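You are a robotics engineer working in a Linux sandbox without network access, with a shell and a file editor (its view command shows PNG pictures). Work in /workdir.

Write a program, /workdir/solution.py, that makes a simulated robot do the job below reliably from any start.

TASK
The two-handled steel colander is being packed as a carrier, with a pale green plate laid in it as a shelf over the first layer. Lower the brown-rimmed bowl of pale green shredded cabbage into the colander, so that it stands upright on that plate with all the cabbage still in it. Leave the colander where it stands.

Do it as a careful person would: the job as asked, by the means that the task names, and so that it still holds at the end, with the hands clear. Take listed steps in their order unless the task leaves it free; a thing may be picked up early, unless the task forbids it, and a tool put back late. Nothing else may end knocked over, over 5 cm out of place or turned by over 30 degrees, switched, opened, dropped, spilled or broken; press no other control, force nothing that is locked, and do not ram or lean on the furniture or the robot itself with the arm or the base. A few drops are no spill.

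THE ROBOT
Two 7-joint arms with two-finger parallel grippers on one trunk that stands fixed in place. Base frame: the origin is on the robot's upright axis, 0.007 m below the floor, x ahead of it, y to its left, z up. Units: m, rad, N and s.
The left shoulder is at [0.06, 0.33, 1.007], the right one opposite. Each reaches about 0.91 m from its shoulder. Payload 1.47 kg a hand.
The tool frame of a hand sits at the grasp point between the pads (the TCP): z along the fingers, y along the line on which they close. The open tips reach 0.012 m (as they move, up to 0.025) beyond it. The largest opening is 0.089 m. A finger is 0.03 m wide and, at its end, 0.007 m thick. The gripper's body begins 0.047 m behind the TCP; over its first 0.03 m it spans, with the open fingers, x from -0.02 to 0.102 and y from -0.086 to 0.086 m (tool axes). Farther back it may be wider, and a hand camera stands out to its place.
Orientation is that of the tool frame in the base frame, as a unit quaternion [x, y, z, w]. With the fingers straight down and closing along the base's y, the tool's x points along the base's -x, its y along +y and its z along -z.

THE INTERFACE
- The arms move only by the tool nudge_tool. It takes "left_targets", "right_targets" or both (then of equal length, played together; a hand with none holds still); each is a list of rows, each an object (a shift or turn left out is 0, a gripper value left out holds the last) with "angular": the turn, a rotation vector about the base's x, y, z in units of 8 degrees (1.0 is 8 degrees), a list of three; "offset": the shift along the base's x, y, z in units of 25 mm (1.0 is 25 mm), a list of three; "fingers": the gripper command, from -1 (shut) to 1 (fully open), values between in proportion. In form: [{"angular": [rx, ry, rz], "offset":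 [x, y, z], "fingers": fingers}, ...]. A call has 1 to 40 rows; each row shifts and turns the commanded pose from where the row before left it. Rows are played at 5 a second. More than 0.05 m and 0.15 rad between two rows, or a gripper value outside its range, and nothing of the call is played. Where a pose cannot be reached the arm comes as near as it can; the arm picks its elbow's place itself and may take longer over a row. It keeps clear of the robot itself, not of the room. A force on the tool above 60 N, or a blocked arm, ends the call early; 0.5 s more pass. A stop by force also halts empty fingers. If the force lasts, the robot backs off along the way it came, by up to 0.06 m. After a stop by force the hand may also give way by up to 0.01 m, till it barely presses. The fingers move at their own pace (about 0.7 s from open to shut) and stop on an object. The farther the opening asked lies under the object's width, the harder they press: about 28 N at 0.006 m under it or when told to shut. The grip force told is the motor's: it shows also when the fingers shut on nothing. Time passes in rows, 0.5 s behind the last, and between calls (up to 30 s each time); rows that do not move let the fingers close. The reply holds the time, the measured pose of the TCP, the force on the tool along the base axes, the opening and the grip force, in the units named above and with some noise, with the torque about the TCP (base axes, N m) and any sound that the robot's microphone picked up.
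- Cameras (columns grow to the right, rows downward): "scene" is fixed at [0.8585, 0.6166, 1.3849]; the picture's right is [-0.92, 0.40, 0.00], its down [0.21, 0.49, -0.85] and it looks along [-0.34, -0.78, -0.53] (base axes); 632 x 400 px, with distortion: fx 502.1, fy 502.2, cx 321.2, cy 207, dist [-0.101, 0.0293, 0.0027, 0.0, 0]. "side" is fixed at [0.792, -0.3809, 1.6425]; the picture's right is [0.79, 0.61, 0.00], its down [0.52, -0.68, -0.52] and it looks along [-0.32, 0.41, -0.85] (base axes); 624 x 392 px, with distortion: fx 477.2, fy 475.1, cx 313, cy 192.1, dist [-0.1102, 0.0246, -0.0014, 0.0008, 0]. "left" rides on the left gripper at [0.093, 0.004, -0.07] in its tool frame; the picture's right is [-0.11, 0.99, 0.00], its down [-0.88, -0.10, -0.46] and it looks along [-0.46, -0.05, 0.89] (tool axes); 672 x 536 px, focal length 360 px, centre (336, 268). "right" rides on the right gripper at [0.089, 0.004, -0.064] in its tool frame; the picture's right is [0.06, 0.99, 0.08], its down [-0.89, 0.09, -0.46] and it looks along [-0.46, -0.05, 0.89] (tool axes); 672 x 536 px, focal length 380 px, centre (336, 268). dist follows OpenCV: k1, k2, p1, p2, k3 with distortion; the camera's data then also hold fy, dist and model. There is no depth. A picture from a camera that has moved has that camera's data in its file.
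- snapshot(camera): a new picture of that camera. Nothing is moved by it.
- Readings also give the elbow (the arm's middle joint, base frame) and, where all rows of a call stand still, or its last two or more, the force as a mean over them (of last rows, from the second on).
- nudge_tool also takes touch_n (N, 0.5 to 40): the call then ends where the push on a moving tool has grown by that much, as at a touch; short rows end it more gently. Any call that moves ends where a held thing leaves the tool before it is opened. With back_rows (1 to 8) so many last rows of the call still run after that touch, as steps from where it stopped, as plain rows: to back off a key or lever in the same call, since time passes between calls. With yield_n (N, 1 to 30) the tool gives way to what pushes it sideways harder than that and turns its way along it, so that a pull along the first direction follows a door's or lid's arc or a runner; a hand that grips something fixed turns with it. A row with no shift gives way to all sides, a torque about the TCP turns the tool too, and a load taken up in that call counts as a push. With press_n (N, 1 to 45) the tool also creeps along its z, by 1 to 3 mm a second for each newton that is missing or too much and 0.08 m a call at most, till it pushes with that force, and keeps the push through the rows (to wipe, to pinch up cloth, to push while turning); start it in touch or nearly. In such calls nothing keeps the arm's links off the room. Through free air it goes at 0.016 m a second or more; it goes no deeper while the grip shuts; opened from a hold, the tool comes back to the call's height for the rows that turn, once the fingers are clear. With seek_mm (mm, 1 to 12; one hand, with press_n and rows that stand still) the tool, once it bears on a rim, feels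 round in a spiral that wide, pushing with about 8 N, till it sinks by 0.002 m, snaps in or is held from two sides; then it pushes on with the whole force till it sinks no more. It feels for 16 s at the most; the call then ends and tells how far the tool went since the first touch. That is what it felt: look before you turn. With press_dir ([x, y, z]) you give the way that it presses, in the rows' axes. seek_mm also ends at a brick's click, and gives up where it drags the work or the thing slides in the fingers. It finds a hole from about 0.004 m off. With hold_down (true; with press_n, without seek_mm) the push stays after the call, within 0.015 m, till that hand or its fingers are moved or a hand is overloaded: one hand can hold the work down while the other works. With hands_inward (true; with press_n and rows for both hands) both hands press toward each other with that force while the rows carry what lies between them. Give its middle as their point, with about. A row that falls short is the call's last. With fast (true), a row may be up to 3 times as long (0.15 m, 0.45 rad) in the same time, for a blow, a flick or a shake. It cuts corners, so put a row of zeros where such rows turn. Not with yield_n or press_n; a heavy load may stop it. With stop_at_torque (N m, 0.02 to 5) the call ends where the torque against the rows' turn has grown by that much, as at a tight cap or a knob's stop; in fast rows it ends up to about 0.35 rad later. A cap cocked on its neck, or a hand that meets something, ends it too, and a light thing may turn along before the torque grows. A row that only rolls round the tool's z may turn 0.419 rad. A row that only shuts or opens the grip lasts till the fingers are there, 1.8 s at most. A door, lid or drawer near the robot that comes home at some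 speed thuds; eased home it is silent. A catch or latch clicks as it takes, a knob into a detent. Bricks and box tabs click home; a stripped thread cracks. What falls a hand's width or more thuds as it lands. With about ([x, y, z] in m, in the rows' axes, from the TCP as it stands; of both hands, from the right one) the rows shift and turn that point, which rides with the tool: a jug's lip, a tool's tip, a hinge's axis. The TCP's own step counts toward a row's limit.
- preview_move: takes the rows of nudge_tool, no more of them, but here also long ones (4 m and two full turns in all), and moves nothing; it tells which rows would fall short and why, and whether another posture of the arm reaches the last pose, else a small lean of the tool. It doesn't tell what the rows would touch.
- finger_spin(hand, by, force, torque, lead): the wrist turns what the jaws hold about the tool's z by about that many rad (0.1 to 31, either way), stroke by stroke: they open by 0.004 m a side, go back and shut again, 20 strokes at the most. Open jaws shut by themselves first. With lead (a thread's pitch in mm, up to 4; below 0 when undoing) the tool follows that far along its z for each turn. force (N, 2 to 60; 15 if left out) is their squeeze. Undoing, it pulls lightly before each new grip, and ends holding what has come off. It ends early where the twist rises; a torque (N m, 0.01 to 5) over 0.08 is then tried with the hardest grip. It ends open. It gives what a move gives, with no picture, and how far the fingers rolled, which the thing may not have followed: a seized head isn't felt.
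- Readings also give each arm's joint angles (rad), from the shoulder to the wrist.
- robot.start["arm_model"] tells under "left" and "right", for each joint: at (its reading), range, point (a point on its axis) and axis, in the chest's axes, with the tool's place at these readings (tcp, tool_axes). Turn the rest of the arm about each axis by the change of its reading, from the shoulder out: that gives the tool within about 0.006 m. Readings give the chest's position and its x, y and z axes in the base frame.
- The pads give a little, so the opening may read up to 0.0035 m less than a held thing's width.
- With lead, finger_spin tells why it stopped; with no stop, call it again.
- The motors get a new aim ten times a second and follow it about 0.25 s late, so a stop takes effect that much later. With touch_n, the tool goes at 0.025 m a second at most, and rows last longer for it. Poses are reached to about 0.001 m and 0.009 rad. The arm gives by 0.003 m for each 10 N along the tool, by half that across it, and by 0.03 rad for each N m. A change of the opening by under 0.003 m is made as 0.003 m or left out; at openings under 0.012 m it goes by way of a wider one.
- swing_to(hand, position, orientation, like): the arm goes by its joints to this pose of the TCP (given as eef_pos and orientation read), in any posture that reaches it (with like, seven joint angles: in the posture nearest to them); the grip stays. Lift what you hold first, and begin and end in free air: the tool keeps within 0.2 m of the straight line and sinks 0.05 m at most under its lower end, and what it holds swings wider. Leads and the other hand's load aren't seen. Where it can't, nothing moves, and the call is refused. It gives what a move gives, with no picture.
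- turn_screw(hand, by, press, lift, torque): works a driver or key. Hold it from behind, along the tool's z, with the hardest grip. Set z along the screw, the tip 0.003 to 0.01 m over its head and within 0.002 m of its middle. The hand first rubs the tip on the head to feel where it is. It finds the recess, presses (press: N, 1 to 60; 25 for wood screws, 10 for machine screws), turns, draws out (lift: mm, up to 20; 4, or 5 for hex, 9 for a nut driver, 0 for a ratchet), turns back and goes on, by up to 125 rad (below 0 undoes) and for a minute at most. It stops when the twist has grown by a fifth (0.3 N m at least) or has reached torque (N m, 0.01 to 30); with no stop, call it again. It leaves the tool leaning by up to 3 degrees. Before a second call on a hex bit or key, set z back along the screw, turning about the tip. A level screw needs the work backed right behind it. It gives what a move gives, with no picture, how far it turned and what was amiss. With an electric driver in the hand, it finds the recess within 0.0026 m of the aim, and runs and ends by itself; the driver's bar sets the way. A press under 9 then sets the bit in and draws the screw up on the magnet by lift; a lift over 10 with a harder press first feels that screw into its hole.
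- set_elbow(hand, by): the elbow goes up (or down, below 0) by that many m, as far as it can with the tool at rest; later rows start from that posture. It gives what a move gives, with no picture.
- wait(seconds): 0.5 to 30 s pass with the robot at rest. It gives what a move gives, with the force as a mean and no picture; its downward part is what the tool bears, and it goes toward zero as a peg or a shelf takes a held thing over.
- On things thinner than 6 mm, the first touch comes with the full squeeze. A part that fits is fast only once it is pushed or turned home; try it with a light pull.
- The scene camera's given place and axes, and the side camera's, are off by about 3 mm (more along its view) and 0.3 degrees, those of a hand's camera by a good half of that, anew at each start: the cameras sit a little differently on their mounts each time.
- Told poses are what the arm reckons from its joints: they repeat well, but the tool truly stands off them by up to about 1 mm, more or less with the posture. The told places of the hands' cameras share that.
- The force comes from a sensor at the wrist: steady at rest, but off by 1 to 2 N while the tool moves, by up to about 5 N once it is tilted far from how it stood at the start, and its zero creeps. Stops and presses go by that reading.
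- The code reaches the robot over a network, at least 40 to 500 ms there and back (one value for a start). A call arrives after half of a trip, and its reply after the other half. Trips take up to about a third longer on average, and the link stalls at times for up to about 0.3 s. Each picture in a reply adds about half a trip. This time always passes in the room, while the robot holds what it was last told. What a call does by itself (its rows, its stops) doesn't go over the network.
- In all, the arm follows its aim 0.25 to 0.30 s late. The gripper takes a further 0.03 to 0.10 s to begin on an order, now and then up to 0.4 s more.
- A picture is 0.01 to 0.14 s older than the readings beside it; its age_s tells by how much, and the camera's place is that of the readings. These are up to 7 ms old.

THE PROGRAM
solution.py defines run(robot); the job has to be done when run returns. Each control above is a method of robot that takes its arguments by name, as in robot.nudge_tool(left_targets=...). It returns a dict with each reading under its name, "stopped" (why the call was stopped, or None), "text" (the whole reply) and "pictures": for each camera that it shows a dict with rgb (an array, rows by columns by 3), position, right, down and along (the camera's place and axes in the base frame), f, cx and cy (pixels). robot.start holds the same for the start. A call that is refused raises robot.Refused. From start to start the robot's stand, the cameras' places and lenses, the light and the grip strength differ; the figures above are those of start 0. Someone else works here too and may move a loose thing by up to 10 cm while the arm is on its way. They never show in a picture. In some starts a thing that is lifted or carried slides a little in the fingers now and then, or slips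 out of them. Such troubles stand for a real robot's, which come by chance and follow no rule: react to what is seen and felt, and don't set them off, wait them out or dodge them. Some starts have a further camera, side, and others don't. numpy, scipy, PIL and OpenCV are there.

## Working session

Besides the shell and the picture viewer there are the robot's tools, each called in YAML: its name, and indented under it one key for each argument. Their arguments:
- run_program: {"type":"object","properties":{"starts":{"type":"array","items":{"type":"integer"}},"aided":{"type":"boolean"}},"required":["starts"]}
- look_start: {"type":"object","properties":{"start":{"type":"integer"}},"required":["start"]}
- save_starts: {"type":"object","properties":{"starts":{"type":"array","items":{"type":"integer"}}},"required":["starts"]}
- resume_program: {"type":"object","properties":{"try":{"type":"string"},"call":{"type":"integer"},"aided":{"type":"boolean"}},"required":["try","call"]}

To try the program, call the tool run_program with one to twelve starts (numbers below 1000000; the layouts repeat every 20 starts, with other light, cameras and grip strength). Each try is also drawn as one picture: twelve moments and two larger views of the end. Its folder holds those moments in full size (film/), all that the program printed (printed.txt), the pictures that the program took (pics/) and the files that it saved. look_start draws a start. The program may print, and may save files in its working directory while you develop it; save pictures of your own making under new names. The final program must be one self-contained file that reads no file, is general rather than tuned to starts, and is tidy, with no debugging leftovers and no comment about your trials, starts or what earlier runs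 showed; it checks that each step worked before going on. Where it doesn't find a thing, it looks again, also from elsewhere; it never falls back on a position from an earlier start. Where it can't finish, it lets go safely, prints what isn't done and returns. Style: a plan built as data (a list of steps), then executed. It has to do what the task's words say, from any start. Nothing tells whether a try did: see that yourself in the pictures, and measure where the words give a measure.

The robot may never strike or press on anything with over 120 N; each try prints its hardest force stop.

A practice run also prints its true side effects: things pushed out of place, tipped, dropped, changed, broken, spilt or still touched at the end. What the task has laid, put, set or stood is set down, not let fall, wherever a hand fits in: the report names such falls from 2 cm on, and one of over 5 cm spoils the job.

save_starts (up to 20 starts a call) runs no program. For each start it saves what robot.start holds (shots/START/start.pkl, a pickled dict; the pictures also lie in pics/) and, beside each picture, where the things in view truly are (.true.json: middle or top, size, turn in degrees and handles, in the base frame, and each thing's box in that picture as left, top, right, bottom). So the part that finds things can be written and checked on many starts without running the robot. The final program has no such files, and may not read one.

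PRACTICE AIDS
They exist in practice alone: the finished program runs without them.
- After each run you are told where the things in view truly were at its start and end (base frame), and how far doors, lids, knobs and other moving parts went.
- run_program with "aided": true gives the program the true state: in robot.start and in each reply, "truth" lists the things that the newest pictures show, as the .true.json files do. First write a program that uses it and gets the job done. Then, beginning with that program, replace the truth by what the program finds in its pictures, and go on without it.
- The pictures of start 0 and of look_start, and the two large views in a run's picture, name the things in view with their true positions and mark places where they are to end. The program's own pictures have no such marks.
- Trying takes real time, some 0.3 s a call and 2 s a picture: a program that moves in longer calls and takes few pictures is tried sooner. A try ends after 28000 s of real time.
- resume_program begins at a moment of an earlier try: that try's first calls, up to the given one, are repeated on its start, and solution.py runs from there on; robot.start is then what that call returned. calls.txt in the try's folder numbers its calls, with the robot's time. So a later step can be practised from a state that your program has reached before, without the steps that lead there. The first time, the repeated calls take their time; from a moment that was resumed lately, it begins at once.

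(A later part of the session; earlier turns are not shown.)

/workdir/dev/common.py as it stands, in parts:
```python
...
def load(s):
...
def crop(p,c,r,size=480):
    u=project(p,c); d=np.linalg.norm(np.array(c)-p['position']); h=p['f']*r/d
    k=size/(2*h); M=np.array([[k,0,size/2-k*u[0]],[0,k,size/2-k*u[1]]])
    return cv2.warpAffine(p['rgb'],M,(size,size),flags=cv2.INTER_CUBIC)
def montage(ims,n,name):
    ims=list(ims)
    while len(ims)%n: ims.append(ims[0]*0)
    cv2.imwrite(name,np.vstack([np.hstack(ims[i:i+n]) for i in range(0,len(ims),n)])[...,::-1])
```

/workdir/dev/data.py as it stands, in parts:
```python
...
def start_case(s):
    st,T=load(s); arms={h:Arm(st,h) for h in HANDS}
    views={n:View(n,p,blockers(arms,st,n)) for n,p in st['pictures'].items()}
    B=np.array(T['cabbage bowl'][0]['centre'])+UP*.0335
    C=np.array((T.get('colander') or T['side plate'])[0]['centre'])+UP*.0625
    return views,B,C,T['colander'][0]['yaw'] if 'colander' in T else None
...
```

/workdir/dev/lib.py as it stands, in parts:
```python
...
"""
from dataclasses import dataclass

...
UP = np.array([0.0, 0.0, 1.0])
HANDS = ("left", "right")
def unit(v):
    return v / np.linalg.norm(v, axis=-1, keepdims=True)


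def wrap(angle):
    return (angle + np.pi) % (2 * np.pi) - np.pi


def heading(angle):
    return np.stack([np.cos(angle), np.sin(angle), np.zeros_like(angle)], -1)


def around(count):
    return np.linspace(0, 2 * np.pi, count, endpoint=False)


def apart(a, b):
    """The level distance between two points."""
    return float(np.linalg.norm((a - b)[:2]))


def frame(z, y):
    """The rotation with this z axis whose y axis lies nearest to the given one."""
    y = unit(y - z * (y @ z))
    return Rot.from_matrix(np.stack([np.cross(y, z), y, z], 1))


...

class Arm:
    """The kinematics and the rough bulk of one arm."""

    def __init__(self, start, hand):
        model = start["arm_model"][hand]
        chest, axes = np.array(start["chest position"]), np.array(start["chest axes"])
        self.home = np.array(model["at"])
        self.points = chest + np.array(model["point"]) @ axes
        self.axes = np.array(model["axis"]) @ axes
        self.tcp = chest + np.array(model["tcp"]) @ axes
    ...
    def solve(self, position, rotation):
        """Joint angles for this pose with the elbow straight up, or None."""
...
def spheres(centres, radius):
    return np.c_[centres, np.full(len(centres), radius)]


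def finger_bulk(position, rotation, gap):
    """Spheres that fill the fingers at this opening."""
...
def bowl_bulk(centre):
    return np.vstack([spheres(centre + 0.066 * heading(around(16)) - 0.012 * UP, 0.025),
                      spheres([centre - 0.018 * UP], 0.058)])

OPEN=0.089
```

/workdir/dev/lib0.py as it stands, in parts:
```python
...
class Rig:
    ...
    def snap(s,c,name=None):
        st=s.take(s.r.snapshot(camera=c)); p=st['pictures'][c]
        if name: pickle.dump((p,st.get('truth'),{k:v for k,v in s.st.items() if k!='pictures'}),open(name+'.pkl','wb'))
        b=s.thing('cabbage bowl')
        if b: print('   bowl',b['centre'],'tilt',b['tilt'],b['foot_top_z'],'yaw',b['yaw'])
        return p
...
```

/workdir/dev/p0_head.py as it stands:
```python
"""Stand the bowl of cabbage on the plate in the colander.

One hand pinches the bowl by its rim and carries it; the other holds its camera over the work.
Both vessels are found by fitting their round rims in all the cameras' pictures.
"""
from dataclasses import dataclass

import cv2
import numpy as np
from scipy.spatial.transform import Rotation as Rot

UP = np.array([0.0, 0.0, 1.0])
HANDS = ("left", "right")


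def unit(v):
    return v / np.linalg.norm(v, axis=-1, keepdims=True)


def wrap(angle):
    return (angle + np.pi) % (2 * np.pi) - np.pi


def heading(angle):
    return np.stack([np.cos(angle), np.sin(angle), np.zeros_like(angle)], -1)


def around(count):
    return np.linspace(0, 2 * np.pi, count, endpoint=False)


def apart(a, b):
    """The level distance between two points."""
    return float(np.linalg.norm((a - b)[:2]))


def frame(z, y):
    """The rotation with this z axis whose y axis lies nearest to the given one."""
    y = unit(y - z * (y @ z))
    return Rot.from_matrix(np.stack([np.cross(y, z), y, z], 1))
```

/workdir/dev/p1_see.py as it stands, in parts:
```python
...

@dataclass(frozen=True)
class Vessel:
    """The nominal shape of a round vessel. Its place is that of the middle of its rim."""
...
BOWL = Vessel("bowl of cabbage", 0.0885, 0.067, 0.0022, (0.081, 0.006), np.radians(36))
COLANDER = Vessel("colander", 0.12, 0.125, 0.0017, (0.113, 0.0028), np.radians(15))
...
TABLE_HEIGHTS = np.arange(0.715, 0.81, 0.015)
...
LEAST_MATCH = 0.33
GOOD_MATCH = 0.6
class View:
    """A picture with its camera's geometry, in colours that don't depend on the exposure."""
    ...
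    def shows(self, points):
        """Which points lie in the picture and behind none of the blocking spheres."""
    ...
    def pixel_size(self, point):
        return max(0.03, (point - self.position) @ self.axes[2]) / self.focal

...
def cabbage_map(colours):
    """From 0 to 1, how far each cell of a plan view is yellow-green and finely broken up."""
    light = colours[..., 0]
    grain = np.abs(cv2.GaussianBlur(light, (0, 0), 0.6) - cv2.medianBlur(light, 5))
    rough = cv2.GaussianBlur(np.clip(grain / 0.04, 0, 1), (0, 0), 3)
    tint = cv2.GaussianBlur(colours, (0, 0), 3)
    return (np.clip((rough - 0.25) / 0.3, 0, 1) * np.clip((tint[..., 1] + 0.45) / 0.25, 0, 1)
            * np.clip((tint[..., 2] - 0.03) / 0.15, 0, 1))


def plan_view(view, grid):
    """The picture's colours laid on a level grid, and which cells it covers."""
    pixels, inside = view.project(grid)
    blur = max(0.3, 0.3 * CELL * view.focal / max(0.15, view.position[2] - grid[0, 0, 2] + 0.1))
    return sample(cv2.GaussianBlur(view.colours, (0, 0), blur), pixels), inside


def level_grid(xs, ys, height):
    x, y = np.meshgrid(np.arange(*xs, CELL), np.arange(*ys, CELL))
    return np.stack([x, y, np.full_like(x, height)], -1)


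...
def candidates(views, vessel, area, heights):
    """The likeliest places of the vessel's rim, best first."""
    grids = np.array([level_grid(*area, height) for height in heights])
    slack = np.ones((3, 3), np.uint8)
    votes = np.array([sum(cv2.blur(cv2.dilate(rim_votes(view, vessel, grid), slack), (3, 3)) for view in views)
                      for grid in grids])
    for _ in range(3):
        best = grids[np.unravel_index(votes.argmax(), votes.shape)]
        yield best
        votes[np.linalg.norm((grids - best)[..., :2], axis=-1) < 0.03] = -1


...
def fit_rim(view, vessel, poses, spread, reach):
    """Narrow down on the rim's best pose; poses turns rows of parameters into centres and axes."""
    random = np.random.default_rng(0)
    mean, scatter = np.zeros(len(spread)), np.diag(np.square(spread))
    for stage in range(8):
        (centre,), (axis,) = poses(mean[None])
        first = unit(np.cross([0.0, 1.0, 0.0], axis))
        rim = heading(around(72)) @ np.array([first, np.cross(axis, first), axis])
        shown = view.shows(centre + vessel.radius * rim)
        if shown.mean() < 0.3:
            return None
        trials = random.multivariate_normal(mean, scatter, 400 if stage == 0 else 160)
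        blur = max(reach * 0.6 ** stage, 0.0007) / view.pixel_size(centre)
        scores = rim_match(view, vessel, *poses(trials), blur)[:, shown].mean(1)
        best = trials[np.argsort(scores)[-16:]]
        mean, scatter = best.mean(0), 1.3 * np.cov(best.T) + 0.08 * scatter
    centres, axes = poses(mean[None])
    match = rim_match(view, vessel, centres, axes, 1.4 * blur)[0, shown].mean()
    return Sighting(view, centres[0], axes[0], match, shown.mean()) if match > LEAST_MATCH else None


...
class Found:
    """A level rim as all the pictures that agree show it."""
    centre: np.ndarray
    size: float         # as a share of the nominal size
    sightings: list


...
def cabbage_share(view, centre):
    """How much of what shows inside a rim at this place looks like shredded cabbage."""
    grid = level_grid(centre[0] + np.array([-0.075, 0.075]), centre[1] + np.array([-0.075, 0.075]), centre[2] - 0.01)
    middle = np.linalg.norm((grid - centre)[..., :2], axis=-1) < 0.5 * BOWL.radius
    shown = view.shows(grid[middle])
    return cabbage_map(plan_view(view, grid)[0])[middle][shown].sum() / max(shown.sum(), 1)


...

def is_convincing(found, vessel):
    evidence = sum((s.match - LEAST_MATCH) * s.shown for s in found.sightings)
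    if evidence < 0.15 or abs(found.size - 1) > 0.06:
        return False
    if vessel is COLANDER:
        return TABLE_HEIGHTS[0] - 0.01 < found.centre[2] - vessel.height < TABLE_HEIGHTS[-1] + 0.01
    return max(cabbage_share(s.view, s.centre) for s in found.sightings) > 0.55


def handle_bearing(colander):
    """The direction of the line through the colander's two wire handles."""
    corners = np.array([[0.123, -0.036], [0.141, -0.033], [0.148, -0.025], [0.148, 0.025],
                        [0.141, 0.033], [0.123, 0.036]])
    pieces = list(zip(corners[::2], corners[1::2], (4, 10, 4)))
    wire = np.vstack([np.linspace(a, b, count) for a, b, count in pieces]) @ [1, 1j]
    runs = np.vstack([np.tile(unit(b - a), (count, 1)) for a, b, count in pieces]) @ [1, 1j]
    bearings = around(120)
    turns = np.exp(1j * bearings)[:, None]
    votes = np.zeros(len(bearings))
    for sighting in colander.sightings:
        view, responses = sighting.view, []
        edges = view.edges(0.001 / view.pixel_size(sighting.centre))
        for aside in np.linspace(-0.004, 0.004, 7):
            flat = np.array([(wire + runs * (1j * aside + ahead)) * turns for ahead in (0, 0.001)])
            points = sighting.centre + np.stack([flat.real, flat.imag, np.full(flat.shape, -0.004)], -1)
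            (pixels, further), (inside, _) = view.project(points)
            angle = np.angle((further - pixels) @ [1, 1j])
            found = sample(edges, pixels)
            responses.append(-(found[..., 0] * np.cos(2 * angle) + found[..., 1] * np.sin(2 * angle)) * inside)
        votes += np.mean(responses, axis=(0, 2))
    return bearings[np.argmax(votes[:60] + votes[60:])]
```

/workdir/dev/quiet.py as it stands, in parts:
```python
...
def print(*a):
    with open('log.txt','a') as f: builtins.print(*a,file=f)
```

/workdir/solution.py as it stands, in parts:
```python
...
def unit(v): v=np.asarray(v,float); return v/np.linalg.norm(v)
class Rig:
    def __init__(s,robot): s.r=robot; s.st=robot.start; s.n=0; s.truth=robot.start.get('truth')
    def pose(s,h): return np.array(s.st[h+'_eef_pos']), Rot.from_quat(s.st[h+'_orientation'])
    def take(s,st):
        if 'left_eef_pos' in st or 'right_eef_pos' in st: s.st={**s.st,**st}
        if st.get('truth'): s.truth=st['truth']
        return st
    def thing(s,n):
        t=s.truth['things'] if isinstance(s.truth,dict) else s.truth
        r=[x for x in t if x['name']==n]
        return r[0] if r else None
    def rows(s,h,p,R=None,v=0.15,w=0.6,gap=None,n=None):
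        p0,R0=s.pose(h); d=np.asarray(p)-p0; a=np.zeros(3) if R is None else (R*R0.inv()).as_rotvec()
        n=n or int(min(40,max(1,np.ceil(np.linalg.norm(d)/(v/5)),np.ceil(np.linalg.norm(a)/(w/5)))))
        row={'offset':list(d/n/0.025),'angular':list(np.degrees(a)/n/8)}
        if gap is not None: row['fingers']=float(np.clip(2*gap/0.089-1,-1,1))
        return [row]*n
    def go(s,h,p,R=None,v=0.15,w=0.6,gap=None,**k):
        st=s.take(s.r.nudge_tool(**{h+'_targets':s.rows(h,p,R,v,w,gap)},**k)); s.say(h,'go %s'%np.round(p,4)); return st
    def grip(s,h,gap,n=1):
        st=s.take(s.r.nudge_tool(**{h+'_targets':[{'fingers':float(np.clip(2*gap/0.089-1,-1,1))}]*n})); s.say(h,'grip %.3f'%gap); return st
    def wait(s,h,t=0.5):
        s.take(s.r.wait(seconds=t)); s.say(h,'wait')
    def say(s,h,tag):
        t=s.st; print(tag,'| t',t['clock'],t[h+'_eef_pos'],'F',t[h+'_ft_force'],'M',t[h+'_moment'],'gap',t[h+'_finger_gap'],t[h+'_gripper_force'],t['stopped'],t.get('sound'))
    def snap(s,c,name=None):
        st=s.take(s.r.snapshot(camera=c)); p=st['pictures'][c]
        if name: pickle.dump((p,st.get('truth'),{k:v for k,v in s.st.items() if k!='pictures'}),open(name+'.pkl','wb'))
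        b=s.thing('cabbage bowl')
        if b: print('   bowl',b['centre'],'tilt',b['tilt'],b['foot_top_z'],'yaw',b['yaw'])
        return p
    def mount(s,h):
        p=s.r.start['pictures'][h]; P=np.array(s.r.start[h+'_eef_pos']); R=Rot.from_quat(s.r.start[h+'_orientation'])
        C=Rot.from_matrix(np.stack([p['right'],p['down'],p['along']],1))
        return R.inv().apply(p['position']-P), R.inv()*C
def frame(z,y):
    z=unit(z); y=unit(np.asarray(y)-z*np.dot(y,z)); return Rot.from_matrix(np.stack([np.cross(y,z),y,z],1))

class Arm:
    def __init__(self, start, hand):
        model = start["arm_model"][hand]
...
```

```bash
cd /workdir/dev; cat > t5.py <<'E'
from data import *
rows=[];ims=[]
for s in range(60):
    V,B,C,yaw=start_case(s); _,T=load(s)
    for nm in ('cabbage bowl','rice paper bowl','steel plate'):
        if nm not in T: continue
        X=np.array(T[nm][0]['centre']); X[2]=T[nm][0]['foot_top_z'][1]
        for n,v in V.items():
            if v.shows(X+.088*heading(around(72))).mean()<.3: continue
            grid = level_grid(X[0] + np.array([-0.075, 0.075]), X[1] + np.array([-0.075, 0.075]), X[2] - 0.01)
            m=np.linalg.norm((grid - X)[..., :2], axis=-1) < 0.044; sh=v.shows(grid[m])
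            if sh.sum()==0: continue
            col=plan_view(v,grid)[0]; light=col[...,0]; rough=np.clip(np.abs(cv2.GaussianBlur(light, (0, 0), 0.6) - cv2.medianBlur(light, 5))/.04,0,1)
            c=cabbage_share(v,X); rows.append((nm,s,n,c,v.pixel_size(X)*1e3,sh.mean(),rough[m][sh].mean(),*col[m][sh].mean(0)))
            if (nm=='cabbage bowl' and c<.62) or (nm=='rice paper bowl' and c>.5):
                im=crop(v.picture,X,.12,200); cv2.putText(im,f'{s}{n} {c:.2f}',(2,14),0,.5,(255,0,0),1); ims.append(im)
np.set_printoptions(precision=2,suppress=True,linewidth=200)
for nm in ('cabbage bowl','rice paper bowl','steel plate'):
  for lo,hi in((0,1.7),(1.7,9)):
    a=np.array([r[3:] for r in rows if r[0]==nm and lo<r[4]<=hi and r[5]>.5]); print(nm,lo,len(a),*[np.percentile(a[:,k],[0,5,50,95,100]) for k in (0,3,5,6)])
montage(ims[:21],7,'z.png')
E
python3 t5.py
```

```text
cabbage bowl 0 100 [0.84 0.99 1.   1.   1.  ] [0.55 0.65 0.78 0.85 0.86] [-0.12 -0.07  0.08  0.29  0.48] [0.17 0.3  0.46 0.58 0.64]
cabbage bowl 1.7 114 [0.34 0.67 0.98 1.   1.  ] [0.39 0.46 0.63 0.72 0.76] [-0.33 -0.16  0.09  0.29  0.43] [0.11 0.26 0.4  0.57 0.72]
rice paper bowl 0 33 [0.11 0.16 0.43 0.68 0.73] [0.24 0.27 0.4  0.5  0.52] [-0.21 -0.13  0.06  0.28  0.39] [0.04 0.15 0.27 0.38 0.47]
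rice paper bowl 1.7 44 [0.03 0.06 0.18 0.3  0.33] [0.19 0.2  0.27 0.33 0.36] [-0.33 -0.22  0.08  0.26  0.33] [-0.01  0.06  0.22  0.36  0.37]
steel plate 0 103 [0.   0.   0.06 0.57 0.85] [0.31 0.43 0.58 0.7  0.75] [-0.2  -0.11  0.06  0.29  0.45] [-0.22 -0.13  0.03  0.12  0.18]
steel plate 1.7 88 [0.   0.   0.03 0.63 0.79] [0.26 0.29 0.51 0.65 0.7 ] [-0.27 -0.17  0.04  0.26  0.36] [-0.14 -0.07  0.02  0.14  0.21]
```

View /workdir/dev/z.png

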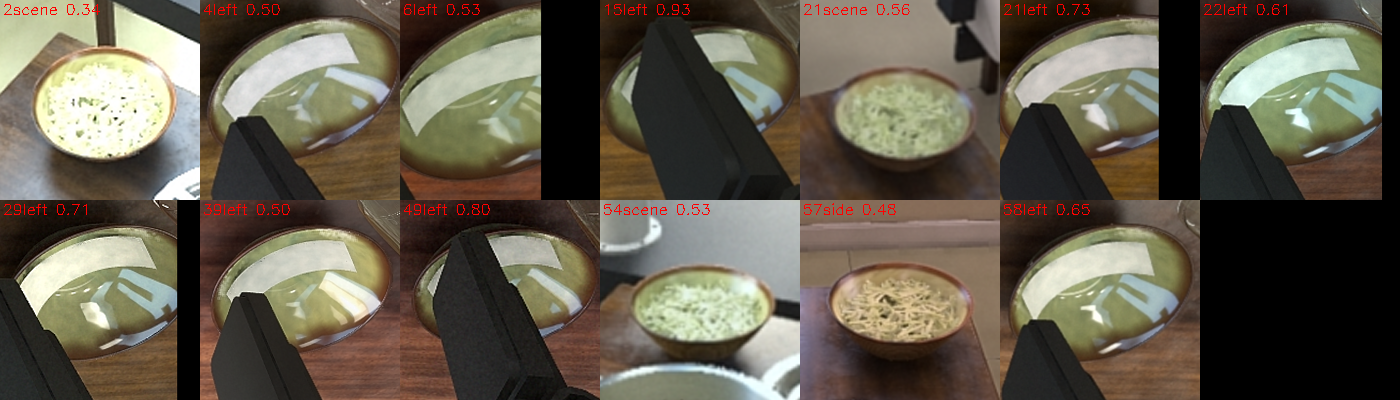

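```bash
cd /workdir/dev; python3 - <<'E'
s=open('p1_see.py').read()
s=s.replace("""    light = colours[..., 0]
    grain = np.abs(cv2.GaussianBlur(light, (0, 0), 0.6) - cv2.medianBlur(light, 5))
    rough = cv2.GaussianBlur(np.clip(grain / 0.04, 0, 1), (0, 0), 3)""","""    light = cv2.GaussianBlur(colours[..., 0], (0, 0), 0.4)
    grain = np.abs(light - cv2.medianBlur(light, 5))
    rough = cv2.GaussianBlur(np.clip(grain / 0.025 - 0.4, 0, 1), (0, 0), 3)""").replace("(rough - 0.25) / 0.3","(rough - 0.22) / 0.3").replace("(tint[..., 1] + 0.45) / 0.25","(tint[..., 1] + 0.55) / 0.25")
open('p1_see.py','w').write(s)
s=open('t5.py').read()
s=s.replace("light=col[...,0]; rough=np.clip(np.abs(cv2.GaussianBlur(light, (0, 0), 0.6) - cv2.medianBlur(light, 5))/.04,0,1)","light=cv2.GaussianBlur(col[...,0],(0,0),.4); rough=np.clip(np.abs(light - cv2.medianBlur(light, 5))/.025-.4,0,1)")
open('t5.py','w').write(s)
E
cat p0_head.py p1_see.py p2_arm.py > lib.py; python3 t5.py
```

```text
cabbage bowl 0 100 [0.84 1.   1.   1.   1.  ] [0.58 0.7  0.81 0.85 0.86] [-0.12 -0.07  0.08  0.29  0.48] [0.17 0.3  0.46 0.58 0.64]
cabbage bowl 1.7 114 [0.22 0.79 1.   1.   1.  ] [0.29 0.47 0.67 0.75 0.8 ] [-0.33 -0.16  0.09  0.29  0.43] [0.11 0.26 0.4  0.57 0.72]
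rice paper bowl 0 33 [0.09 0.09 0.39 0.57 0.61] [0.14 0.16 0.33 0.43 0.44] [-0.21 -0.13  0.06  0.28  0.39] [0.04 0.15 0.27 0.38 0.47]
rice paper bowl 1.7 44 [0.   0.03 0.12 0.22 0.32] [0.09 0.12 0.17 0.22 0.25] [-0.33 -0.22  0.08  0.26  0.33] [-0.01  0.06  0.22  0.36  0.37]
steel plate 0 103 [0.   0.   0.06 0.56 0.85] [0.24 0.38 0.55 0.7  0.73] [-0.2  -0.11  0.06  0.29  0.45] [-0.22 -0.13  0.03  0.12  0.18]
steel plate 1.7 88 [0.   0.   0.03 0.65 0.75] [0.19 0.24 0.46 0.64 0.7 ] [-0.27 -0.17  0.04  0.26  0.36] [-0.14 -0.07  0.02  0.14  0.21]
```

```bash
cd /workdir/dev; python3 - <<'E'
s=open('p1_see.py').read()
s=s.replace("/ max(shown.sum(), 1)","/ max(shown.sum(), len(shown) / 2)")
s=s.replace("axis=-1) < 0.03] = -1","axis=-1) < 0.05] = -1")
a=s.index("def is_convincing"); b=s.index("def handle_bearing")
s=s[:a]+'''def is_convincing(found, vessel):
    evidence = sum((s.match - LEAST_MATCH) * s.shown for s in found.sightings)
    if evidence < 0.13 or abs(found.size - 1) > 0.06:
        return False
    return vessel is COLANDER or max(cabbage_share(s.view, s.centre) for s in found.sightings) > 0.72


'''+s[b:]
s=s.replace('''@dataclass
class Found:''','''def sight_tilted(view, guess, axis, pivot, turns, shifts):
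    """Fit the bowl's rim where it may have turned about the pivot, and shifted, by about these vectors."""
    turns, shifts = np.array(turns), np.array(shifts)

    def poses(amounts):
        turn = Rot.from_rotvec(amounts[:, :len(turns)] @ turns)
        return pivot + turn.apply(guess - pivot) + amounts[:, len(turns):] @ shifts, turn.apply(axis)
    return fit_rim(view, BOWL, poses, np.ones(len(turns) + len(shifts)), 0.003)


@dataclass
class Found:''')
s=s.replace("""    for stage in range(8):
""","""    for stage in range(2 * len(spread) + 2):
""").replace("400 if stage == 0 else 160","len(spread) * (140 if stage == 0 else 55)").replace("np.argsort(scores)[-16:]","np.argsort(scores)[-5 * len(spread):]")
open('p1_see.py','w').write(s)
s=open('p2_arm.py').read()
s=s.replace("\nOPEN=0.089\n","\n").replace("\nclass Arm:","\nOPEN = 0.089\nROWS_A_SECOND = 5\n\n\nclass Setback(Exception):\n    \"\"\"A step didn't work out.\"\"\"\n\n\nclass Arm:")
s+='''
class Rig:
    """The robot's controls in metres and radians, with its latest readings."""

    def __init__(self, robot):
        self.robot = robot
        self.readings = dict(robot.start)
        self.cameras = list(robot.start["pictures"])
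        self.arms = {hand: Arm(robot.start, hand) for hand in HANDS}
        self.mounts = {hand: self.mount(hand, robot.start["pictures"][hand]) for hand in HANDS}

    def mount(self, hand, picture):
        """The hand camera's place and rotation in the tool frame, and its half field of view."""
        position, rotation = self.pose(hand)
        axes = Rot.from_matrix(np.stack([picture["right"], picture["down"], picture["along"]], 1))
        return (rotation.inv().apply(picture["position"] - position), rotation.inv() * axes,
                np.array([picture["cx"], picture["cy"]]) / picture["f"])

    def call(self, control, **arguments):
        try:
            reply = getattr(self.robot, control)(**arguments)
        except self.robot.Refused as refusal:
            raise Setback(f"{control} was refused: {refusal}") from refusal
        self.readings.update(reply)
        return reply

    def pose(self, hand):
        return np.array(self.readings[hand + "_eef_pos"]), Rot.from_quat(self.readings[hand + "_orientation"])

    def gap(self, hand):
        return self.readings[hand + "_finger_gap"]

    def bulk(self, hand):
        return self.arms[hand].bulk(self.readings[hand + "_joint angles"])

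    def is_holding(self, hand):
        return self.gap(hand) > 0.002 and self.readings[hand + "_gripper_force"] > 8

    def load(self, hand):
        """The downward force on the tool at rest."""
        return -self.call("wait", seconds=0.5)[hand + "_ft_force"][2]

    def rows(self, hand, position, rotation, speed, gap):
        """Rows that ease the tool along a straight line to this pose."""
        start, turned = self.pose(hand)
        shift = position - start
        turn = np.zeros(3) if rotation is None else (rotation * turned.inv()).as_rotvec()
        seconds = max(np.linalg.norm(shift) / speed, np.linalg.norm(turn) / 0.45)
        count = int(np.clip(np.ceil(seconds * ROWS_A_SECOND), 1, 40))
        pace = np.minimum(np.minimum(np.arange(count) + 1, count - np.arange(count)), 3)
        fingers = {} if gap is None else {"fingers": 2 * gap / OPEN - 1}
        return [{**row_of(shift * share, turn * share), **fingers} for share in pace / pace.sum()]

    def move(self, hand, position, rotation=None, speed=0.12, gap=None, touch=None):
        """Go straight to this pose; True if a touch ended the move on the way."""
        arguments = {hand + "_targets": self.rows(hand, position, rotation, speed, gap)}
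        if touch:
            arguments["touch_n"] = touch
        held = self.is_holding(hand) and gap is None
        stopped = self.call("nudge_tool", **arguments)["stopped"]
        if held and not self.is_holding(hand):
            raise Setback("the bowl slipped out of the fingers")
        if stopped and touch and "as much as was asked" in stopped:
            return True
        if stopped or np.linalg.norm(self.pose(hand)[0] - position) > 0.008:
            raise Setback(stopped or f"the {hand} hand fell short")
        return False

    def feel(self, hand, position, speed, touch):
        """Creep toward the position; True once a touch comes twice at the same spot."""
        way, last = unit(position - self.pose(hand)[0]), None
        for _ in range(5):
            if not self.move(hand, position, speed=speed, touch=touch):
                return False
            spot = self.pose(hand)[0]
            if last is not None and abs((spot - last) @ way) < 0.0015:
                return True
            last = spot
            self.move(hand, spot - 0.004 * way, speed=0.02)
        return False

    def grip(self, hand, gap):
        self.call("nudge_tool", **{hand + "_targets": [{"fingers": 2 * gap / OPEN - 1}]})

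    def rise(self, hand, height, gap=None):
        position = self.pose(hand)[0]
        if position[2] < height - 0.002:
            self.move(hand, np.r_[position[:2], height], gap=gap)

    def swing(self, hand, position, rotation):
        joints = self.arms[hand].solve(position, rotation)
        if joints is None:
            raise Setback(f"the {hand} hand can't reach its place")
        stopped = self.call("swing_to", hand=hand, position=position.tolist(),
                            orientation=rotation.as_quat().tolist(), like=joints.tolist())["stopped"]
        if stopped or np.linalg.norm(self.pose(hand)[0] - position) > 0.02:
            raise Setback(stopped or f"the {hand} hand fell short")

    def can_follow(self, hand, poses):
        poses = [self.pose(hand), *poses]
        rows = [row_of(b[0] - a[0], (b[1] * a[1].inv()).as_rotvec()) for a, b in zip(poses, poses[1:])]
        return f"{hand} hand would fall short" not in self.call("preview_move", **{hand + "_targets": rows})

    def view(self, camera, picture=None, carried=None):
        """A view from this camera, new unless a picture is given, with what blocks it."""
        picture = picture or self.call("snapshot", camera=camera)["pictures"][camera]
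        blockers = [self.bulk(hand) for hand in HANDS if hand != camera]
        blockers += [finger_bulk(*self.pose(hand), self.gap(hand)) for hand in HANDS]
        if carried is not None:
            blockers.append(bowl_bulk(carried))
        return View(camera, picture, np.vstack(blockers))


def row_of(shift, turn):
    return {"offset": (shift / 0.025).tolist(), "angular": (np.degrees(turn) / 8).tolist()}

'''
open('p2_arm.py','w').write(s)
E
cat > p3_plan.py <<'E'

# ---------------------------------------------------------------- choosing the grip

BITE = 0.008                    # the TCP this far down the wall: the pads then hold by their whole length
SET_TILT = np.radians(4)        # far side down at the plate, to keep the knuckle off the colander's rim
HOVER = 0.165                   # over the bowl's rim
CARRY = 0.045                   # the bowl's foot over the colander's rim
TRAVEL = 0.3                    # over the table, for swings of an empty hand


@dataclass(frozen=True)
class Grip:
    """Which hand takes the rim, which way round, and on which side at each end of the way."""
    hand: str
    flip: int
    pick_side: float
    set_side: float

    @property
    def other(self):
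        return HANDS[1 - HANDS.index(self.hand)]


def pinch_pose(centre, side, flip, size=1.0):
    """The tool's pose on a level bowl: the fingers lie along its wall, one in and one out."""
    outward = heading(side)
    along = -outward * np.sin(BOWL.slope) - UP * np.cos(BOWL.slope)
    return centre + outward * (size * BOWL.radius - 0.0015) + along * BITE, frame(along, flip * outward)


def pick_poses(bowl, side, flip):
    return [pinch_pose(bowl + lift * UP, side, flip) for lift in (0, COLANDER.height + CARRY)]


def set_poses(colander, side, flip):
    return [pinch_pose(colander - 0.01 * heading(side) + lift * UP, side, flip) for lift in (BOWL.height + CARRY, 0)]


def route(grip, bowl, colander):
    return pick_poses(bowl, grip.pick_side, grip.flip) + set_poses(colander, grip.set_side, grip.flip)


def excess(amount, scale):
    return (max(0.0, amount) / scale) ** 2


def strain(joints):
    """A cost for a folded or stretched elbow and for a wrist that is straight or far round."""
    if joints is None:
        return np.inf
    return (excess(joints[3] - 2.45, 0.2) + excess(1.25 - joints[3], 0.3) + excess(0.55 - joints[5], 0.2)
            + excess(abs(joints[4]) - 1.1, 0.3) + excess(abs(joints[6]) - 2.2, 0.25))


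def clearance(first, second):
    distances = np.linalg.norm(first[:, None, :3] - second[:, :3], axis=-1)
    return (distances - first[:, None, 3] - second[:, 3]).min()


def rank_grips(arms, bowl, colander, handles):
    """Grips by ease of reach and by room to the robot itself, the colander and its handles."""
    sides, ranked = np.radians(np.arange(45, 316, 15)), []
    for hand, other in (HANDS, HANDS[::-1]):
        arm = arms[hand]
        column = np.linspace(-0.25 * UP, 0.3 * UP, 8)
        fixed = np.vstack([spheres(arms[other].points[0] + column, 0.09),
                           spheres(arm.points[0] * UP + column, 0.02)])

        def effort(poses):
            postures = [arm.solve(*pose) for pose in poses]
            if any(joints is None for joints in postures):
                return np.inf, 0.0
            room = min(clearance(arm.bulk(joints), fixed) for joints in postures)
            return sum(map(strain, postures)) + excess(0.06 - room, 0.015), postures[0][6]

        for flip in (1, -1):
            picks = [effort(pick_poses(bowl, side, flip)) for side in sides]
            sets = [effort(set_poses(colander, side, flip)) for side in sides]
            for pick_side, (pick_cost, pick_roll) in zip(sides, picks):
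                position, rotation = pinch_pose(bowl, pick_side, flip)
                body = position + rotation.apply([[0.09, 0, -0.06], [0, 0, -0.15]])
                pick_cost += excess(0.21 - min(apart(point, colander) for point in body), 0.012)
                for set_side, (set_cost, set_roll) in zip(sides, sets):
                    off_handle = np.degrees(abs(wrap(2 * (set_side - handles)))) / 2
                    cost = pick_cost + set_cost + (pick_side - set_side) ** 2 + excess(48 - off_handle, 6)
                    if np.isfinite(cost) and abs(pick_roll - set_roll) < 2.7 and abs(pick_side - set_side) < 2.2:
                        ranked.append((cost, Grip(hand, flip, pick_side, set_side)))
    return [grip for _, grip in sorted(ranked, key=lambda entry: entry[0])]


def rank_lookouts(rig, hand, places, busy):
    """Poses from which this hand's camera shows the places and its arm keeps off the busy spheres."""
    arm, (offset, axes, field) = rig.arms[hand], rig.mounts[hand]
    outline = np.vstack([place + 0.13 * heading(around(12)) for place in places])
    ranked = []
    for distance in (0.25, 0.33, 0.41, 0.5, 0.6):
        for outward in heading(np.radians(np.arange(75, 286, 15))):
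            lean = np.arctan2(distance, 0.36) - 0.36
            rotation = frame(-outward * np.sin(lean) - UP * np.cos(lean), np.cross(outward, UP))
            eye = np.mean(places, axis=0) + outward * distance + 0.36 * UP
            position = eye - rotation.apply(offset)
            joints = arm.solve(position, rotation)
            if joints is None or abs(joints[6]) > 2.95:
                continue
            x, y, depth = (rotation * axes).inv().apply(outline - eye).T
            unseen = (abs(x) > field[0] * depth) | (y < -field[1] * depth) | (y > 0.25 * depth)
            cost = (0.3 * strain(joints) + excess(0.14 - clearance(arm.bulk(joints)[10:], busy), 0.025)
                    + distance / 0.1 + 10 * unseen.mean())
            ranked.append((cost, (position, rotation)))
    return [pose for _, pose in sorted(ranked, key=lambda entry: entry[0])]

E
cat > p4_job.py <<'E'

# ---------------------------------------------------------------- the job

TIP = 0.0245            # the shut fingertips beyond the TCP
STRADDLE = 0.02         # the opening with the wall loose between the fingers
ATTEMPTS = 7


class Job:
    """The steps, and what they have found out so far. A step that fails raises Setback."""

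    def __init__(self, robot):
        self.rig = Rig(robot)
        self.views = [self.rig.view(*item) for item in robot.start["pictures"].items()]
        self.bowl = self.colander = self.grip = None
        self.unreachable = set()
        self.regrips = 0
        self.pick = None        # the tool's pose where the bowl stood
        self.empty_load = 0.0
        self.camera_error = np.zeros(3)
        self.hang = None        # the middle and the axis of the held rim, in the tool frame

    @property
    def hand(self):
        return self.grip.hand

    # -- looking

    def look(self):
        self.views = [self.rig.view(camera) for camera in self.rig.cameras]

    def recognise(self):
        """Find both vessels in the latest views, with the bowl on the table or in the colander."""
        colander = locate(self.views, COLANDER)
        if colander is None:
            return False
        bowl = locate(self.views, BOWL, Found(colander.centre, 1.0, []))
        if bowl is None or not is_inside(bowl, colander):
            bowl = locate(self.views, BOWL)
            if bowl is None or abs(colander.centre[2] - bowl.centre[2] - COLANDER.height + BOWL.height) > 0.03:
                return False
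        self.bowl, self.colander = bowl, colander
        return True

    def refind(self):
        """Look at both vessels afresh, and tell how far the bowl is from where it was thought to be."""
        self.look()
        bowl = locate(self.views, BOWL, self.bowl)
        colander = locate(self.views, COLANDER, self.colander)
        if bowl is None or colander is None:
            raise Setback(f"the {(COLANDER if bowl else BOWL).name} is out of sight")
        moved = apart(bowl.centre, self.bowl.centre)
        if max(moved, apart(colander.centre, self.colander.centre)) > 0.035:
            raise Setback("the bowl or the colander is no longer where it was")
        self.bowl, self.colander = bowl, colander
        return moved

    def held_rim(self):
        position, rotation = self.rig.pose(self.hand)
        return position + rotation.apply(self.hang[0]), rotation.apply(self.hang[1])

    def firm_hang(self):
        position, rotation = pinch_pose(np.zeros(3), 0.0, self.grip.flip, self.bowl.size)
        return rotation.inv().apply([-position, UP])

    def sight_held(self, view):
        """The held rim's middle and axis in the tool frame, as the hand's own camera shows them."""
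        position, rotation = self.rig.pose(self.hand)
        x, y, z = rotation.as_matrix().T
        centre, axis = self.held_rim()
        best = None
        for sag, slide in ((0.0, 0.0), (0.0, 0.01), (0.15, 0.005), (0.3, 0.01), (-0.15, 0.0), (0.45, 0.015)):
            turn = Rot.from_rotvec(x * self.grip.flip * -sag)
            sighting = sight_tilted(view, position + turn.apply(centre - position) + slide * z, turn.apply(axis),
                                    position, [0.05 * x, 0.04 * y], [0.003 * x, 0.002 * y, 0.004 * z])
            if sighting and (best is None or sighting.match > best.match):
                best = sighting
            if best and best.match > GOOD_MATCH:
                break
        if best is None:
            raise Setback("the hand's camera doesn't show the bowl in the fingers")
        return rotation.inv().apply([best.centre - position, best.axis])

    def check_hold(self):
        """See how the bowl hangs now; gives the hand's picture, and whether the hold is still firm."""
        view = self.rig.view(self.hand)
        self.hang = self.sight_held(view) - [self.camera_error, np.zeros(3)]
        firm = self.firm_hang()
        return view.picture, np.linalg.norm(self.hang[0] - firm[0]) < 0.012 and tilt(self.hang[1], firm[1]) < 6

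    def insist_on_hold(self):
        """Over the table, a bowl that has slid in the fingers is worth setting down and taking afresh."""
        picture, firm = self.check_hold()
        if not firm and self.regrips < 2:
            self.regrips += 1
            raise Setback("the bowl has slid in the fingers")
        return picture

    def refind_colander(self, picture):
        """With the bowl in hand: see the colander afresh, and tell how far off it was thought to be."""
        carried = self.held_rim()[0]
        views = [self.rig.view(self.hand, picture, carried), self.rig.view(self.grip.other, None, carried)]
        found = locate(views, COLANDER, self.colander)
        if found is None or apart(found.centre, self.colander.centre) > 0.008:
            views += [self.rig.view(camera, None, carried) for camera in self.rig.cameras if camera not in HANDS]
            found = locate(views, COLANDER, self.colander)
        if found is None:
            raise Setback("the colander is out of sight")
        moved = apart(found.centre, self.colander.centre)
        if moved < 0.008:
            found.centre = (found.centre + self.colander.centre) / 2
        self.colander = found
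        return moved

    # -- the steps

    def find(self):
        """Find the two vessels; failing that, look with the hands' cameras from other places."""
        if self.recognise():
            return
        height = TABLE_HEIGHTS[-1]
        for x, y in ((0.55, 0.05), (0.8, 0.1), (0.35, 0.1), (0.6, 0.35)):
            for hand, other, side in (("left", "right", 1), ("right", "left", -1)):
                self.rig.rise(hand, height + TRAVEL)
                self.watch_from(hand, [np.array([x, side * y, height + 0.05])], self.rig.bulk(other))
            self.look()
            if self.recognise():
                return
        raise Setback("the bowl of cabbage and the colander weren't both found standing")

    def watch_from(self, hand, places, busy):
        for pose in rank_lookouts(self.rig, hand, places, busy)[:5]:
            with suppress(Setback):
                self.rig.swing(hand, *pose)
                if self.rig.gap(hand) < OPEN - 0.01:
                    self.rig.grip(hand, OPEN)
                return

    def take_places(self):
        """Choose a grip; one hand goes to its lookout, the other over the bowl."""
        rig, bowl, colander = self.rig, self.bowl.centre, self.colander.centre
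        grips = rank_grips(rig.arms, bowl, colander, handle_bearing(self.colander))
        for grip in [grip for grip in grips if grip not in self.unreachable][:4]:
            self.grip, arm = grip, rig.arms[grip.hand]
            poses = route(grip, bowl, colander)
            for hand in HANDS:
                rig.rise(hand, bowl[2] - BOWL.height + TRAVEL)
            self.watch_from(grip.other, [bowl, colander], np.vstack([arm.bulk(arm.solve(*pose)) for pose in poses]))
            with suppress(Setback):
                rig.swing(grip.hand, *pinch_pose(bowl + 0.035 * heading(grip.pick_side) + HOVER * UP,
                                                 grip.pick_side, grip.flip))
                if rig.can_follow(grip.hand, poses):
                    self.refind()
                    return
            self.unreachable.add(grip)
        raise Setback("no grip was found that reaches both the bowl and the colander")

    def rim_pose(self):
        """The tool's pose for the pinch, and the direction of its fingers."""
        position, rotation = pinch_pose(self.bowl.centre, self.grip.pick_side, self.grip.flip, self.bowl.size)
        return position, rotation, rotation.apply(UP)

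    def approach(self):
        """Point the shut fingers at the rim from close by, till a new look confirms the aim."""
        for _ in range(3):
            position, rotation, along = self.rim_pose()
            self.rig.move(self.hand, position - along * (BITE + TIP + 0.025), rotation, gap=0.0)
            if self.refind() < 0.006:
                return
        raise Setback("the looks at the bowl don't agree")

    def feel_rim(self):
        """Touch the rim's edge with the fingertips, which settles how deep the pinch goes."""
        position, rotation, along = self.rim_pose()
        expected = position - along * (BITE + TIP)
        if self.rig.move(self.hand, expected - 0.008 * along, rotation, speed=0.025, touch=3):
            self.rig.move(self.hand, self.rig.pose(self.hand)[0] - 0.004 * along, rotation, speed=0.02)
        touched = self.rig.feel(self.hand, expected + 0.009 * along, speed=0.006, touch=1.5)
        beyond = (self.rig.pose(self.hand)[0] - expected) @ along
        if not touched or beyond < -0.01:
            raise Setback("the rim wasn't felt where it was seen")
        self.pick = position + along * beyond, rotation

    def pinch(self):
        """Slide the inner finger down the bare wall, behind the cabbage, and shut."""
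        rig, hand, (position, rotation) = self.rig, self.hand, self.pick
        along, aside = rotation.apply([UP, [0, 0.002 * self.grip.flip, 0]])
        rig.move(hand, position + aside - along * (BITE + TIP + 0.005), rotation, speed=0.02)
        rig.grip(hand, STRADDLE)
        self.empty_load = rig.load(hand)
        rig.feel(hand, position + aside, speed=0.02, touch=4)
        if (position - rig.pose(hand)[0]) @ along > 0.004:
            raise Setback("something stopped the fingers on the way over the rim")
        rig.move(hand, position, rotation, gap=0.0)
        rig.load(hand)
        if not rig.is_holding(hand) or rig.gap(hand) > 0.009:
            raise Setback(f"the fingers shut to {rig.gap(hand):.4f} m, which isn't the wall alone")
        self.hang = self.firm_hang()
        self.camera_error = self.sight_held(rig.view(hand))[0] - self.hang[0]
        if np.linalg.norm(self.camera_error) > 0.014:
            raise Setback("the bowl doesn't sit squarely in the fingers")

    def lift(self):
        """Take the bowl's weight, draw it out from under any handle, and raise it over the colander's rim."""
        rig, hand = self.rig, self.hand
        position = self.pick[0] + 0.015 * UP
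        rig.move(hand, position, speed=0.02)
        if rig.load(hand) - self.empty_load < 0.8 or not rig.is_holding(hand):
            raise Setback("the hand doesn't bear the bowl's weight")
        self.insist_on_hold()
        away = (self.bowl.centre - self.colander.centre) * [1, 1, 0]
        if np.linalg.norm(away) < 0.245:
            position = position + unit(away) * 0.25 - away + 0.02 * UP
            rig.move(hand, position, speed=0.04)
        rig.move(hand, np.r_[position[:2], self.carry_height()], speed=0.07)
        self.refind_colander(self.insist_on_hold())

    def underside(self):
        """How far the held bowl reaches below the tool."""
        centre, axis = self.held_rim()
        lean = np.hypot(*axis[:2])
        depth = max(BOWL.height * axis[2] + 0.45 * BOWL.radius * lean, BOWL.radius * lean)
        return self.rig.pose(self.hand)[0][2] - centre[2] + depth * self.bowl.size

    def carry_height(self):
        return self.colander.centre[2] + CARRY + self.underside()

    def set_pose(self):
        """The tool's pose that has the bowl, as it hangs now, standing in the middle of the plate."""
        outward = heading(self.grip.set_side)
        hinge = np.cross(outward, UP)
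        rotation = pinch_pose(np.zeros(3), self.grip.set_side, self.grip.flip)[1]
        droop = np.cross(UP, rotation.apply(self.hang[1]))
        rotation = Rot.from_rotvec(hinge * np.clip(SET_TILT - droop @ hinge, -0.04, SET_TILT + 0.02)
                                   - outward * np.clip(droop @ outward, -0.15, 0.15)) * rotation
        centre, axis = rotation.apply(self.hang)
        waist = centre - axis * BOWL.height / 2
        position = self.colander.centre - 0.005 * outward - UP * BOWL.height / 2 - waist
        return position + UP * 0.45 * BOWL.radius * np.hypot(*axis[:2]), rotation

    def carry(self):
        """Bring the bowl over the plate, till a new look confirms that it is there."""
        for _ in range(4):
            position, rotation = self.set_pose()
            if self.rig.pose(self.hand)[0][2] < self.carry_height() - 0.01:
                self.rig.rise(self.hand, self.carry_height())
            self.rig.move(self.hand, np.r_[position[:2], self.carry_height()], rotation, speed=0.1)
            if self.refind_colander(self.check_hold()[0]) < 0.008:
                return
        raise Setback("the looks at the colander don't agree")

    def lower(self):
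        """Go down in stages, centring anew, and then by touch till the plate takes the weight."""
        rig, hand = self.rig, self.hand
        for height, speed, touch in ((BOWL.height + 0.01, 0.05, None), (0.012, 0.025, 3)):
            position, rotation = self.set_pose()
            rig.move(hand, position + height * UP, rotation, speed=speed, touch=touch)
            self.check_hold()
        position, rotation = self.set_pose()
        rig.move(hand, np.r_[position[:2], max(position[2] + 0.008, rig.pose(hand)[0][2])], rotation, speed=0.02)
        hanging = rig.load(hand)
        weight = max(hanging - self.empty_load, 2.0)
        lowest = np.r_[position[:2], min(position[2], self.colander.centre[2]) - 0.012]
        for _ in range(12):
            touched = rig.move(hand, lowest, speed=0.007, touch=3)
            if hanging - rig.load(hand) > 0.6 * weight:
                break
            if not touched:
                raise Setback("the plate wasn't felt under the bowl")
        else:
            raise Setback("the plate doesn't take the bowl's weight")
        self.check_hold()
        if self.held_rim()[0][2] > self.colander.centre[2] + 0.017:
            raise Setback("the bowl was stopped above the plate")

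    def release(self):
        """Open the fingers a little, draw them off along the wall and lift the hand clear."""
        rig, hand = self.rig, self.hand
        if rig.is_holding(hand):
            rig.grip(hand, STRADDLE + 0.002)
        position, rotation = rig.pose(hand)
        if position[2] < self.colander.centre[2] + 0.04:
            outward = unit(rotation.apply(-UP) * [1, 1, 0])
            rig.move(hand, position + 0.045 * (outward * np.sin(BOWL.slope) + UP * np.cos(BOWL.slope)), speed=0.025)
        rig.rise(hand, self.colander.centre[2] + 0.14)

    def verify(self):
        """See that the bowl stands upright in the colander with the cabbage in it."""
        self.look()
        if not self.recognise() or not self.is_packed():
            raise Setback("the bowl isn't seen in the colander")
        best = min(self.bowl.sightings, key=lambda s: s.view.pixel_size(s.centre) / s.shown ** 2)
        sighting = sight_tilted(best.view, best.centre, UP, best.centre, 0.05 * np.eye(3)[:2], 0.003 * np.eye(3))
        if sighting is None or tilt(sighting.axis, UP) > 8:
            raise Setback("the bowl isn't seen standing upright on the plate")

    def is_packed(self):
        return self.bowl is not None and is_inside(self.bowl, self.colander)

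    # -- after a setback

    def put_back(self):
        """Stand the held bowl on the table where it was taken from."""
        rig, hand, (position, rotation) = self.rig, self.hand, self.pick
        if apart(rig.pose(hand)[0], position) > 0.05:
            rig.rise(hand, self.carry_height())
            rig.move(hand, np.r_[position[:2], rig.pose(hand)[0][2]], rotation, speed=0.1)
        if rig.pose(hand)[0][2] > position[2] + 0.06:
            rig.move(hand, np.r_[rig.pose(hand)[0][:2], position[2] + 0.055], speed=0.07)
        for _ in range(12):
            if rig.load(hand) - self.empty_load < 0.7:
                return
            if not rig.move(hand, position - 0.002 * UP, speed=0.012, touch=4):
                return

    def recover(self):
        """Leave the bowl standing and the hand clear, and take new pictures."""
        if self.grip:
            with suppress(Setback):
                if self.rig.is_holding(self.hand):
                    self.put_back()
            with suppress(Setback):
                self.release()
        self.look()


def tilt(axis, other):
    return np.degrees(np.arccos(np.clip(axis @ other, -1, 1)))


def is_inside(bowl, colander):
    return apart(bowl.centre, colander.centre) < 0.035 and abs(bowl.centre[2] - colander.centre[2]) < 0.02


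@dataclass(frozen=True)
class Step:
    name: str
    act: Callable
    handling: bool = True       # left out once the bowl is seen standing in the colander


PLAN = [
    Step("find the bowl of cabbage and the colander", Job.find, handling=False),
    Step("bring the hands to their places", Job.take_places),
    Step("approach the bowl's rim", Job.approach),
    Step("feel the rim", Job.feel_rim),
    Step("pinch the rim", Job.pinch),
    Step("lift the bowl", Job.lift),
    Step("carry the bowl over the colander", Job.carry),
    Step("lower the bowl onto the plate", Job.lower),
    Step("let go and clear the hand", Job.release),
    Step("check the result", Job.verify, handling=False),
]


def run(robot):
    job = Job(robot)
    for _ in range(ATTEMPTS):
        try:
            for step in PLAN:
                if not (step.handling and job.is_packed()):
                    step.act(job)
        except Setback as setback:
            print(f"Couldn't {step.name}: {setback}.")
            job.recover()
        else:
            print("The bowl of cabbage stands on the plate in the colander.")
            return
    print("Not done: " + "; ".join(left.name for left in PLAN[PLAN.index(step):]) + ".")
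E
sed -i 's/^from dataclasses import dataclass/from contextlib import suppress\nfrom dataclasses import dataclass\nfrom typing import Callable/' p0_head.py
cat > trace.py <<'E'


# ---- development trace (not part of the final program)
import pickle, time
def log(*a):
    with open('log.txt','a') as f: print(*a,file=f)
def mm(v): return np.round(np.asarray(v)*1e3,1).tolist()
TR={}
_call=Rig.call
def call(self,control,**k):
    try: r=_call(self,control,**k)
    except Setback as e: log('  REFUSED',e); raise
    for t in r.get('truth') or []: TR[t['name']]=t
    if control=='preview_move': log('  preview',r['text'][:200])
    elif control!='snapshot':
        h=k.get('hand') or ('left' if 'left_targets' in k else 'right' if 'right_targets' in k else TR.get('h','left')); TR['h']=h
        b=TR.get('cabbage bowl')
        log(' ',control[:5],h[0],r['clock'],r[h+'_eef_pos'],'F',r[h+'_ft_force'],'M%.2f'%np.linalg.norm(r[h+'_moment']),r[h+'_finger_gap'],r[h+'_gripper_force'],*((b['centre'],b['tilt']) if b else ()),
            *[l[:150] if 'as was asked' not in l else 'TOUCH' for l in r['text'].split('\n') if not l.startswith(('left_','right_','chest','left joints','right joints','clock'))])
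    return r
Rig.call=call
_locate=locate
def locate(views,vessel,before=None):
    f=_locate(views,vessel,before); t=TR.get('cabbage bowl' if vessel is BOWL else 'colander')
    log('    see',vessel.name[:4],f and (mm(f.centre),round(float(f.size),3),' '.join('%s %.2f/%.1f'%(s.view.name,s.match,s.shown) for s in f.sightings)),'ERR' if f and t else '',mm(f.centre-t['centre']-UP*vessel.height/2) if f and t else '')
    return f
_st=sight_tilted
def sight_tilted(*a):
    s=_st(*a); log('    tilted',s and (mm(s.centre),'tilt %.1f match %.2f'%(tilt(s.axis,UP),s.match))); return s
_ch=Job.check_hold
def ch(self):
    r=_ch(self); f=self.firm_hang(); log('    hold',mm(self.hang[0]-f[0]),'%.1f'%tilt(self.hang[1],f[1]),r[1],'camerr',mm(self.camera_error)); return r
Job.check_hold=ch
def traced(step):
    def act(job):
        log('STEP',step.name); t=time.process_time()
        try: step.act(job)
        except Setback as e: log('SETBACK',e); raise
        if step.act is Job.take_places: log('GRIP',job.grip.hand,job.grip.flip,np.degrees([job.grip.pick_side,job.grip.set_side]))
        if step.act is Job.feel_rim:
            p,R,al=job.rim_pose(); b=TR.get('cabbage bowl')
            log('FELT',mm((job.pick[0]-p)@al),b and mm(R.inv().apply(job.pick[0]-pinch_pose(np.array(b['centre'])+UP*.0335,job.grip.pick_side,job.grip.flip)[0])))
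    return Step(step.name,act,step.handling)
PLAN=[traced(s) for s in PLAN]
E
cat > build.sh <<'E'
cd /workdir/dev; cat p0_head.py p1_see.py p2_arm.py p3_plan.py p4_job.py > lib.py
if [ "$1" = final ]; then cp lib.py ../solution.py; else cat lib.py trace.py > ../solution.py; fi
E
sh build.sh; cat > t6.py <<'E'
from data import *
import time
class R: pass
for s in (0,5,6,8,11,12,14,16,31,47):
    r=R(); r.start,T=load(s); t=time.time(); j=Job(r); ok=j.recognise(); t1=time.time()
    G=rank_grips(j.rig.arms,j.bowl.centre,j.colander.centre,handle_bearing(j.colander)); g=G[0]; arm=j.rig.arms[g.hand]; t2=time.time()
    qs=[arm.solve(*p) for p in route(g,j.bowl.centre,j.colander.centre)]
    L=rank_lookouts(j.rig,g.other,[j.bowl.centre,j.colander.centre],np.vstack([arm.bulk(q) for q in qs]))
    print(s,ok,[(g.hand[0],g.flip,*np.degrees([g.pick_side,g.set_side]).round().tolist()) for g in G[:2]],'%.1f'%sum(map(strain,qs)),L[0][0].round(2),'%.1f %.1f %.1f'%(t1-t,t2-t1,time.time()-t2))
j.grip=g; f=j.firm_hang(); p,Rr=pinch_pose(np.zeros(3),0.,g.flip); print(Rot.from_rotvec(Rr.as_matrix()[:,0]*g.flip*-.2).apply(-p)+p)
E
python3 t6.py
```

```text
0 True [('l', 1, 195.0, 195.0), ('l', 1, 210.0, 210.0)] 0.0 [ 0.57 -0.16  1.18] 3.3 0.6 0.2
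5 True [('r', -1, 120.0, 150.0), ('r', -1, 135.0, 150.0)] 0.0 [0.47 0.3  1.19] 2.6 0.5 0.2
6 True [('l', 1, 240.0, 210.0), ('l', 1, 225.0, 210.0)] 0.0 [ 0.39 -0.22  1.2 ] 2.7 0.5 0.2
8 True [('r', -1, 165.0, 165.0), ('r', -1, 150.0, 165.0)] 0.0 [0.6  0.22 1.2 ] 2.7 0.7 0.2
11 True [('l', 1, 195.0, 195.0), ('l', 1, 210.0, 195.0)] 0.0 [ 0.61 -0.14  1.18] 2.9 0.7 0.2
12 True [('r', -1, 180.0, 210.0), ('r', 1, 210.0, 225.0)] 3.2 [0.49 0.27 1.21] 2.4 0.8 0.2
14 True [('r', -1, 135.0, 135.0), ('r', -1, 120.0, 135.0)] 0.0 [0.57 0.22 1.2 ] 2.9 0.6 0.2
16 True [('r', -1, 135.0, 150.0), ('r', -1, 120.0, 150.0)] 0.1 [0.48 0.24 1.2 ] 2.4 0.6 0.2
31 True [('r', -1, 165.0, 150.0), ('r', -1, 180.0, 150.0)] 0.1 [0.52 0.35 1.21] 2.5 0.8 0.2
47 True [('l', -1, 120.0, 135.0), ('l', -1, 105.0, 135.0)] 0.6 [ 0.52 -0.19  1.2 ] 2.6 0.8 0.2
[ 0.00035466  0.         -0.01647904]
```

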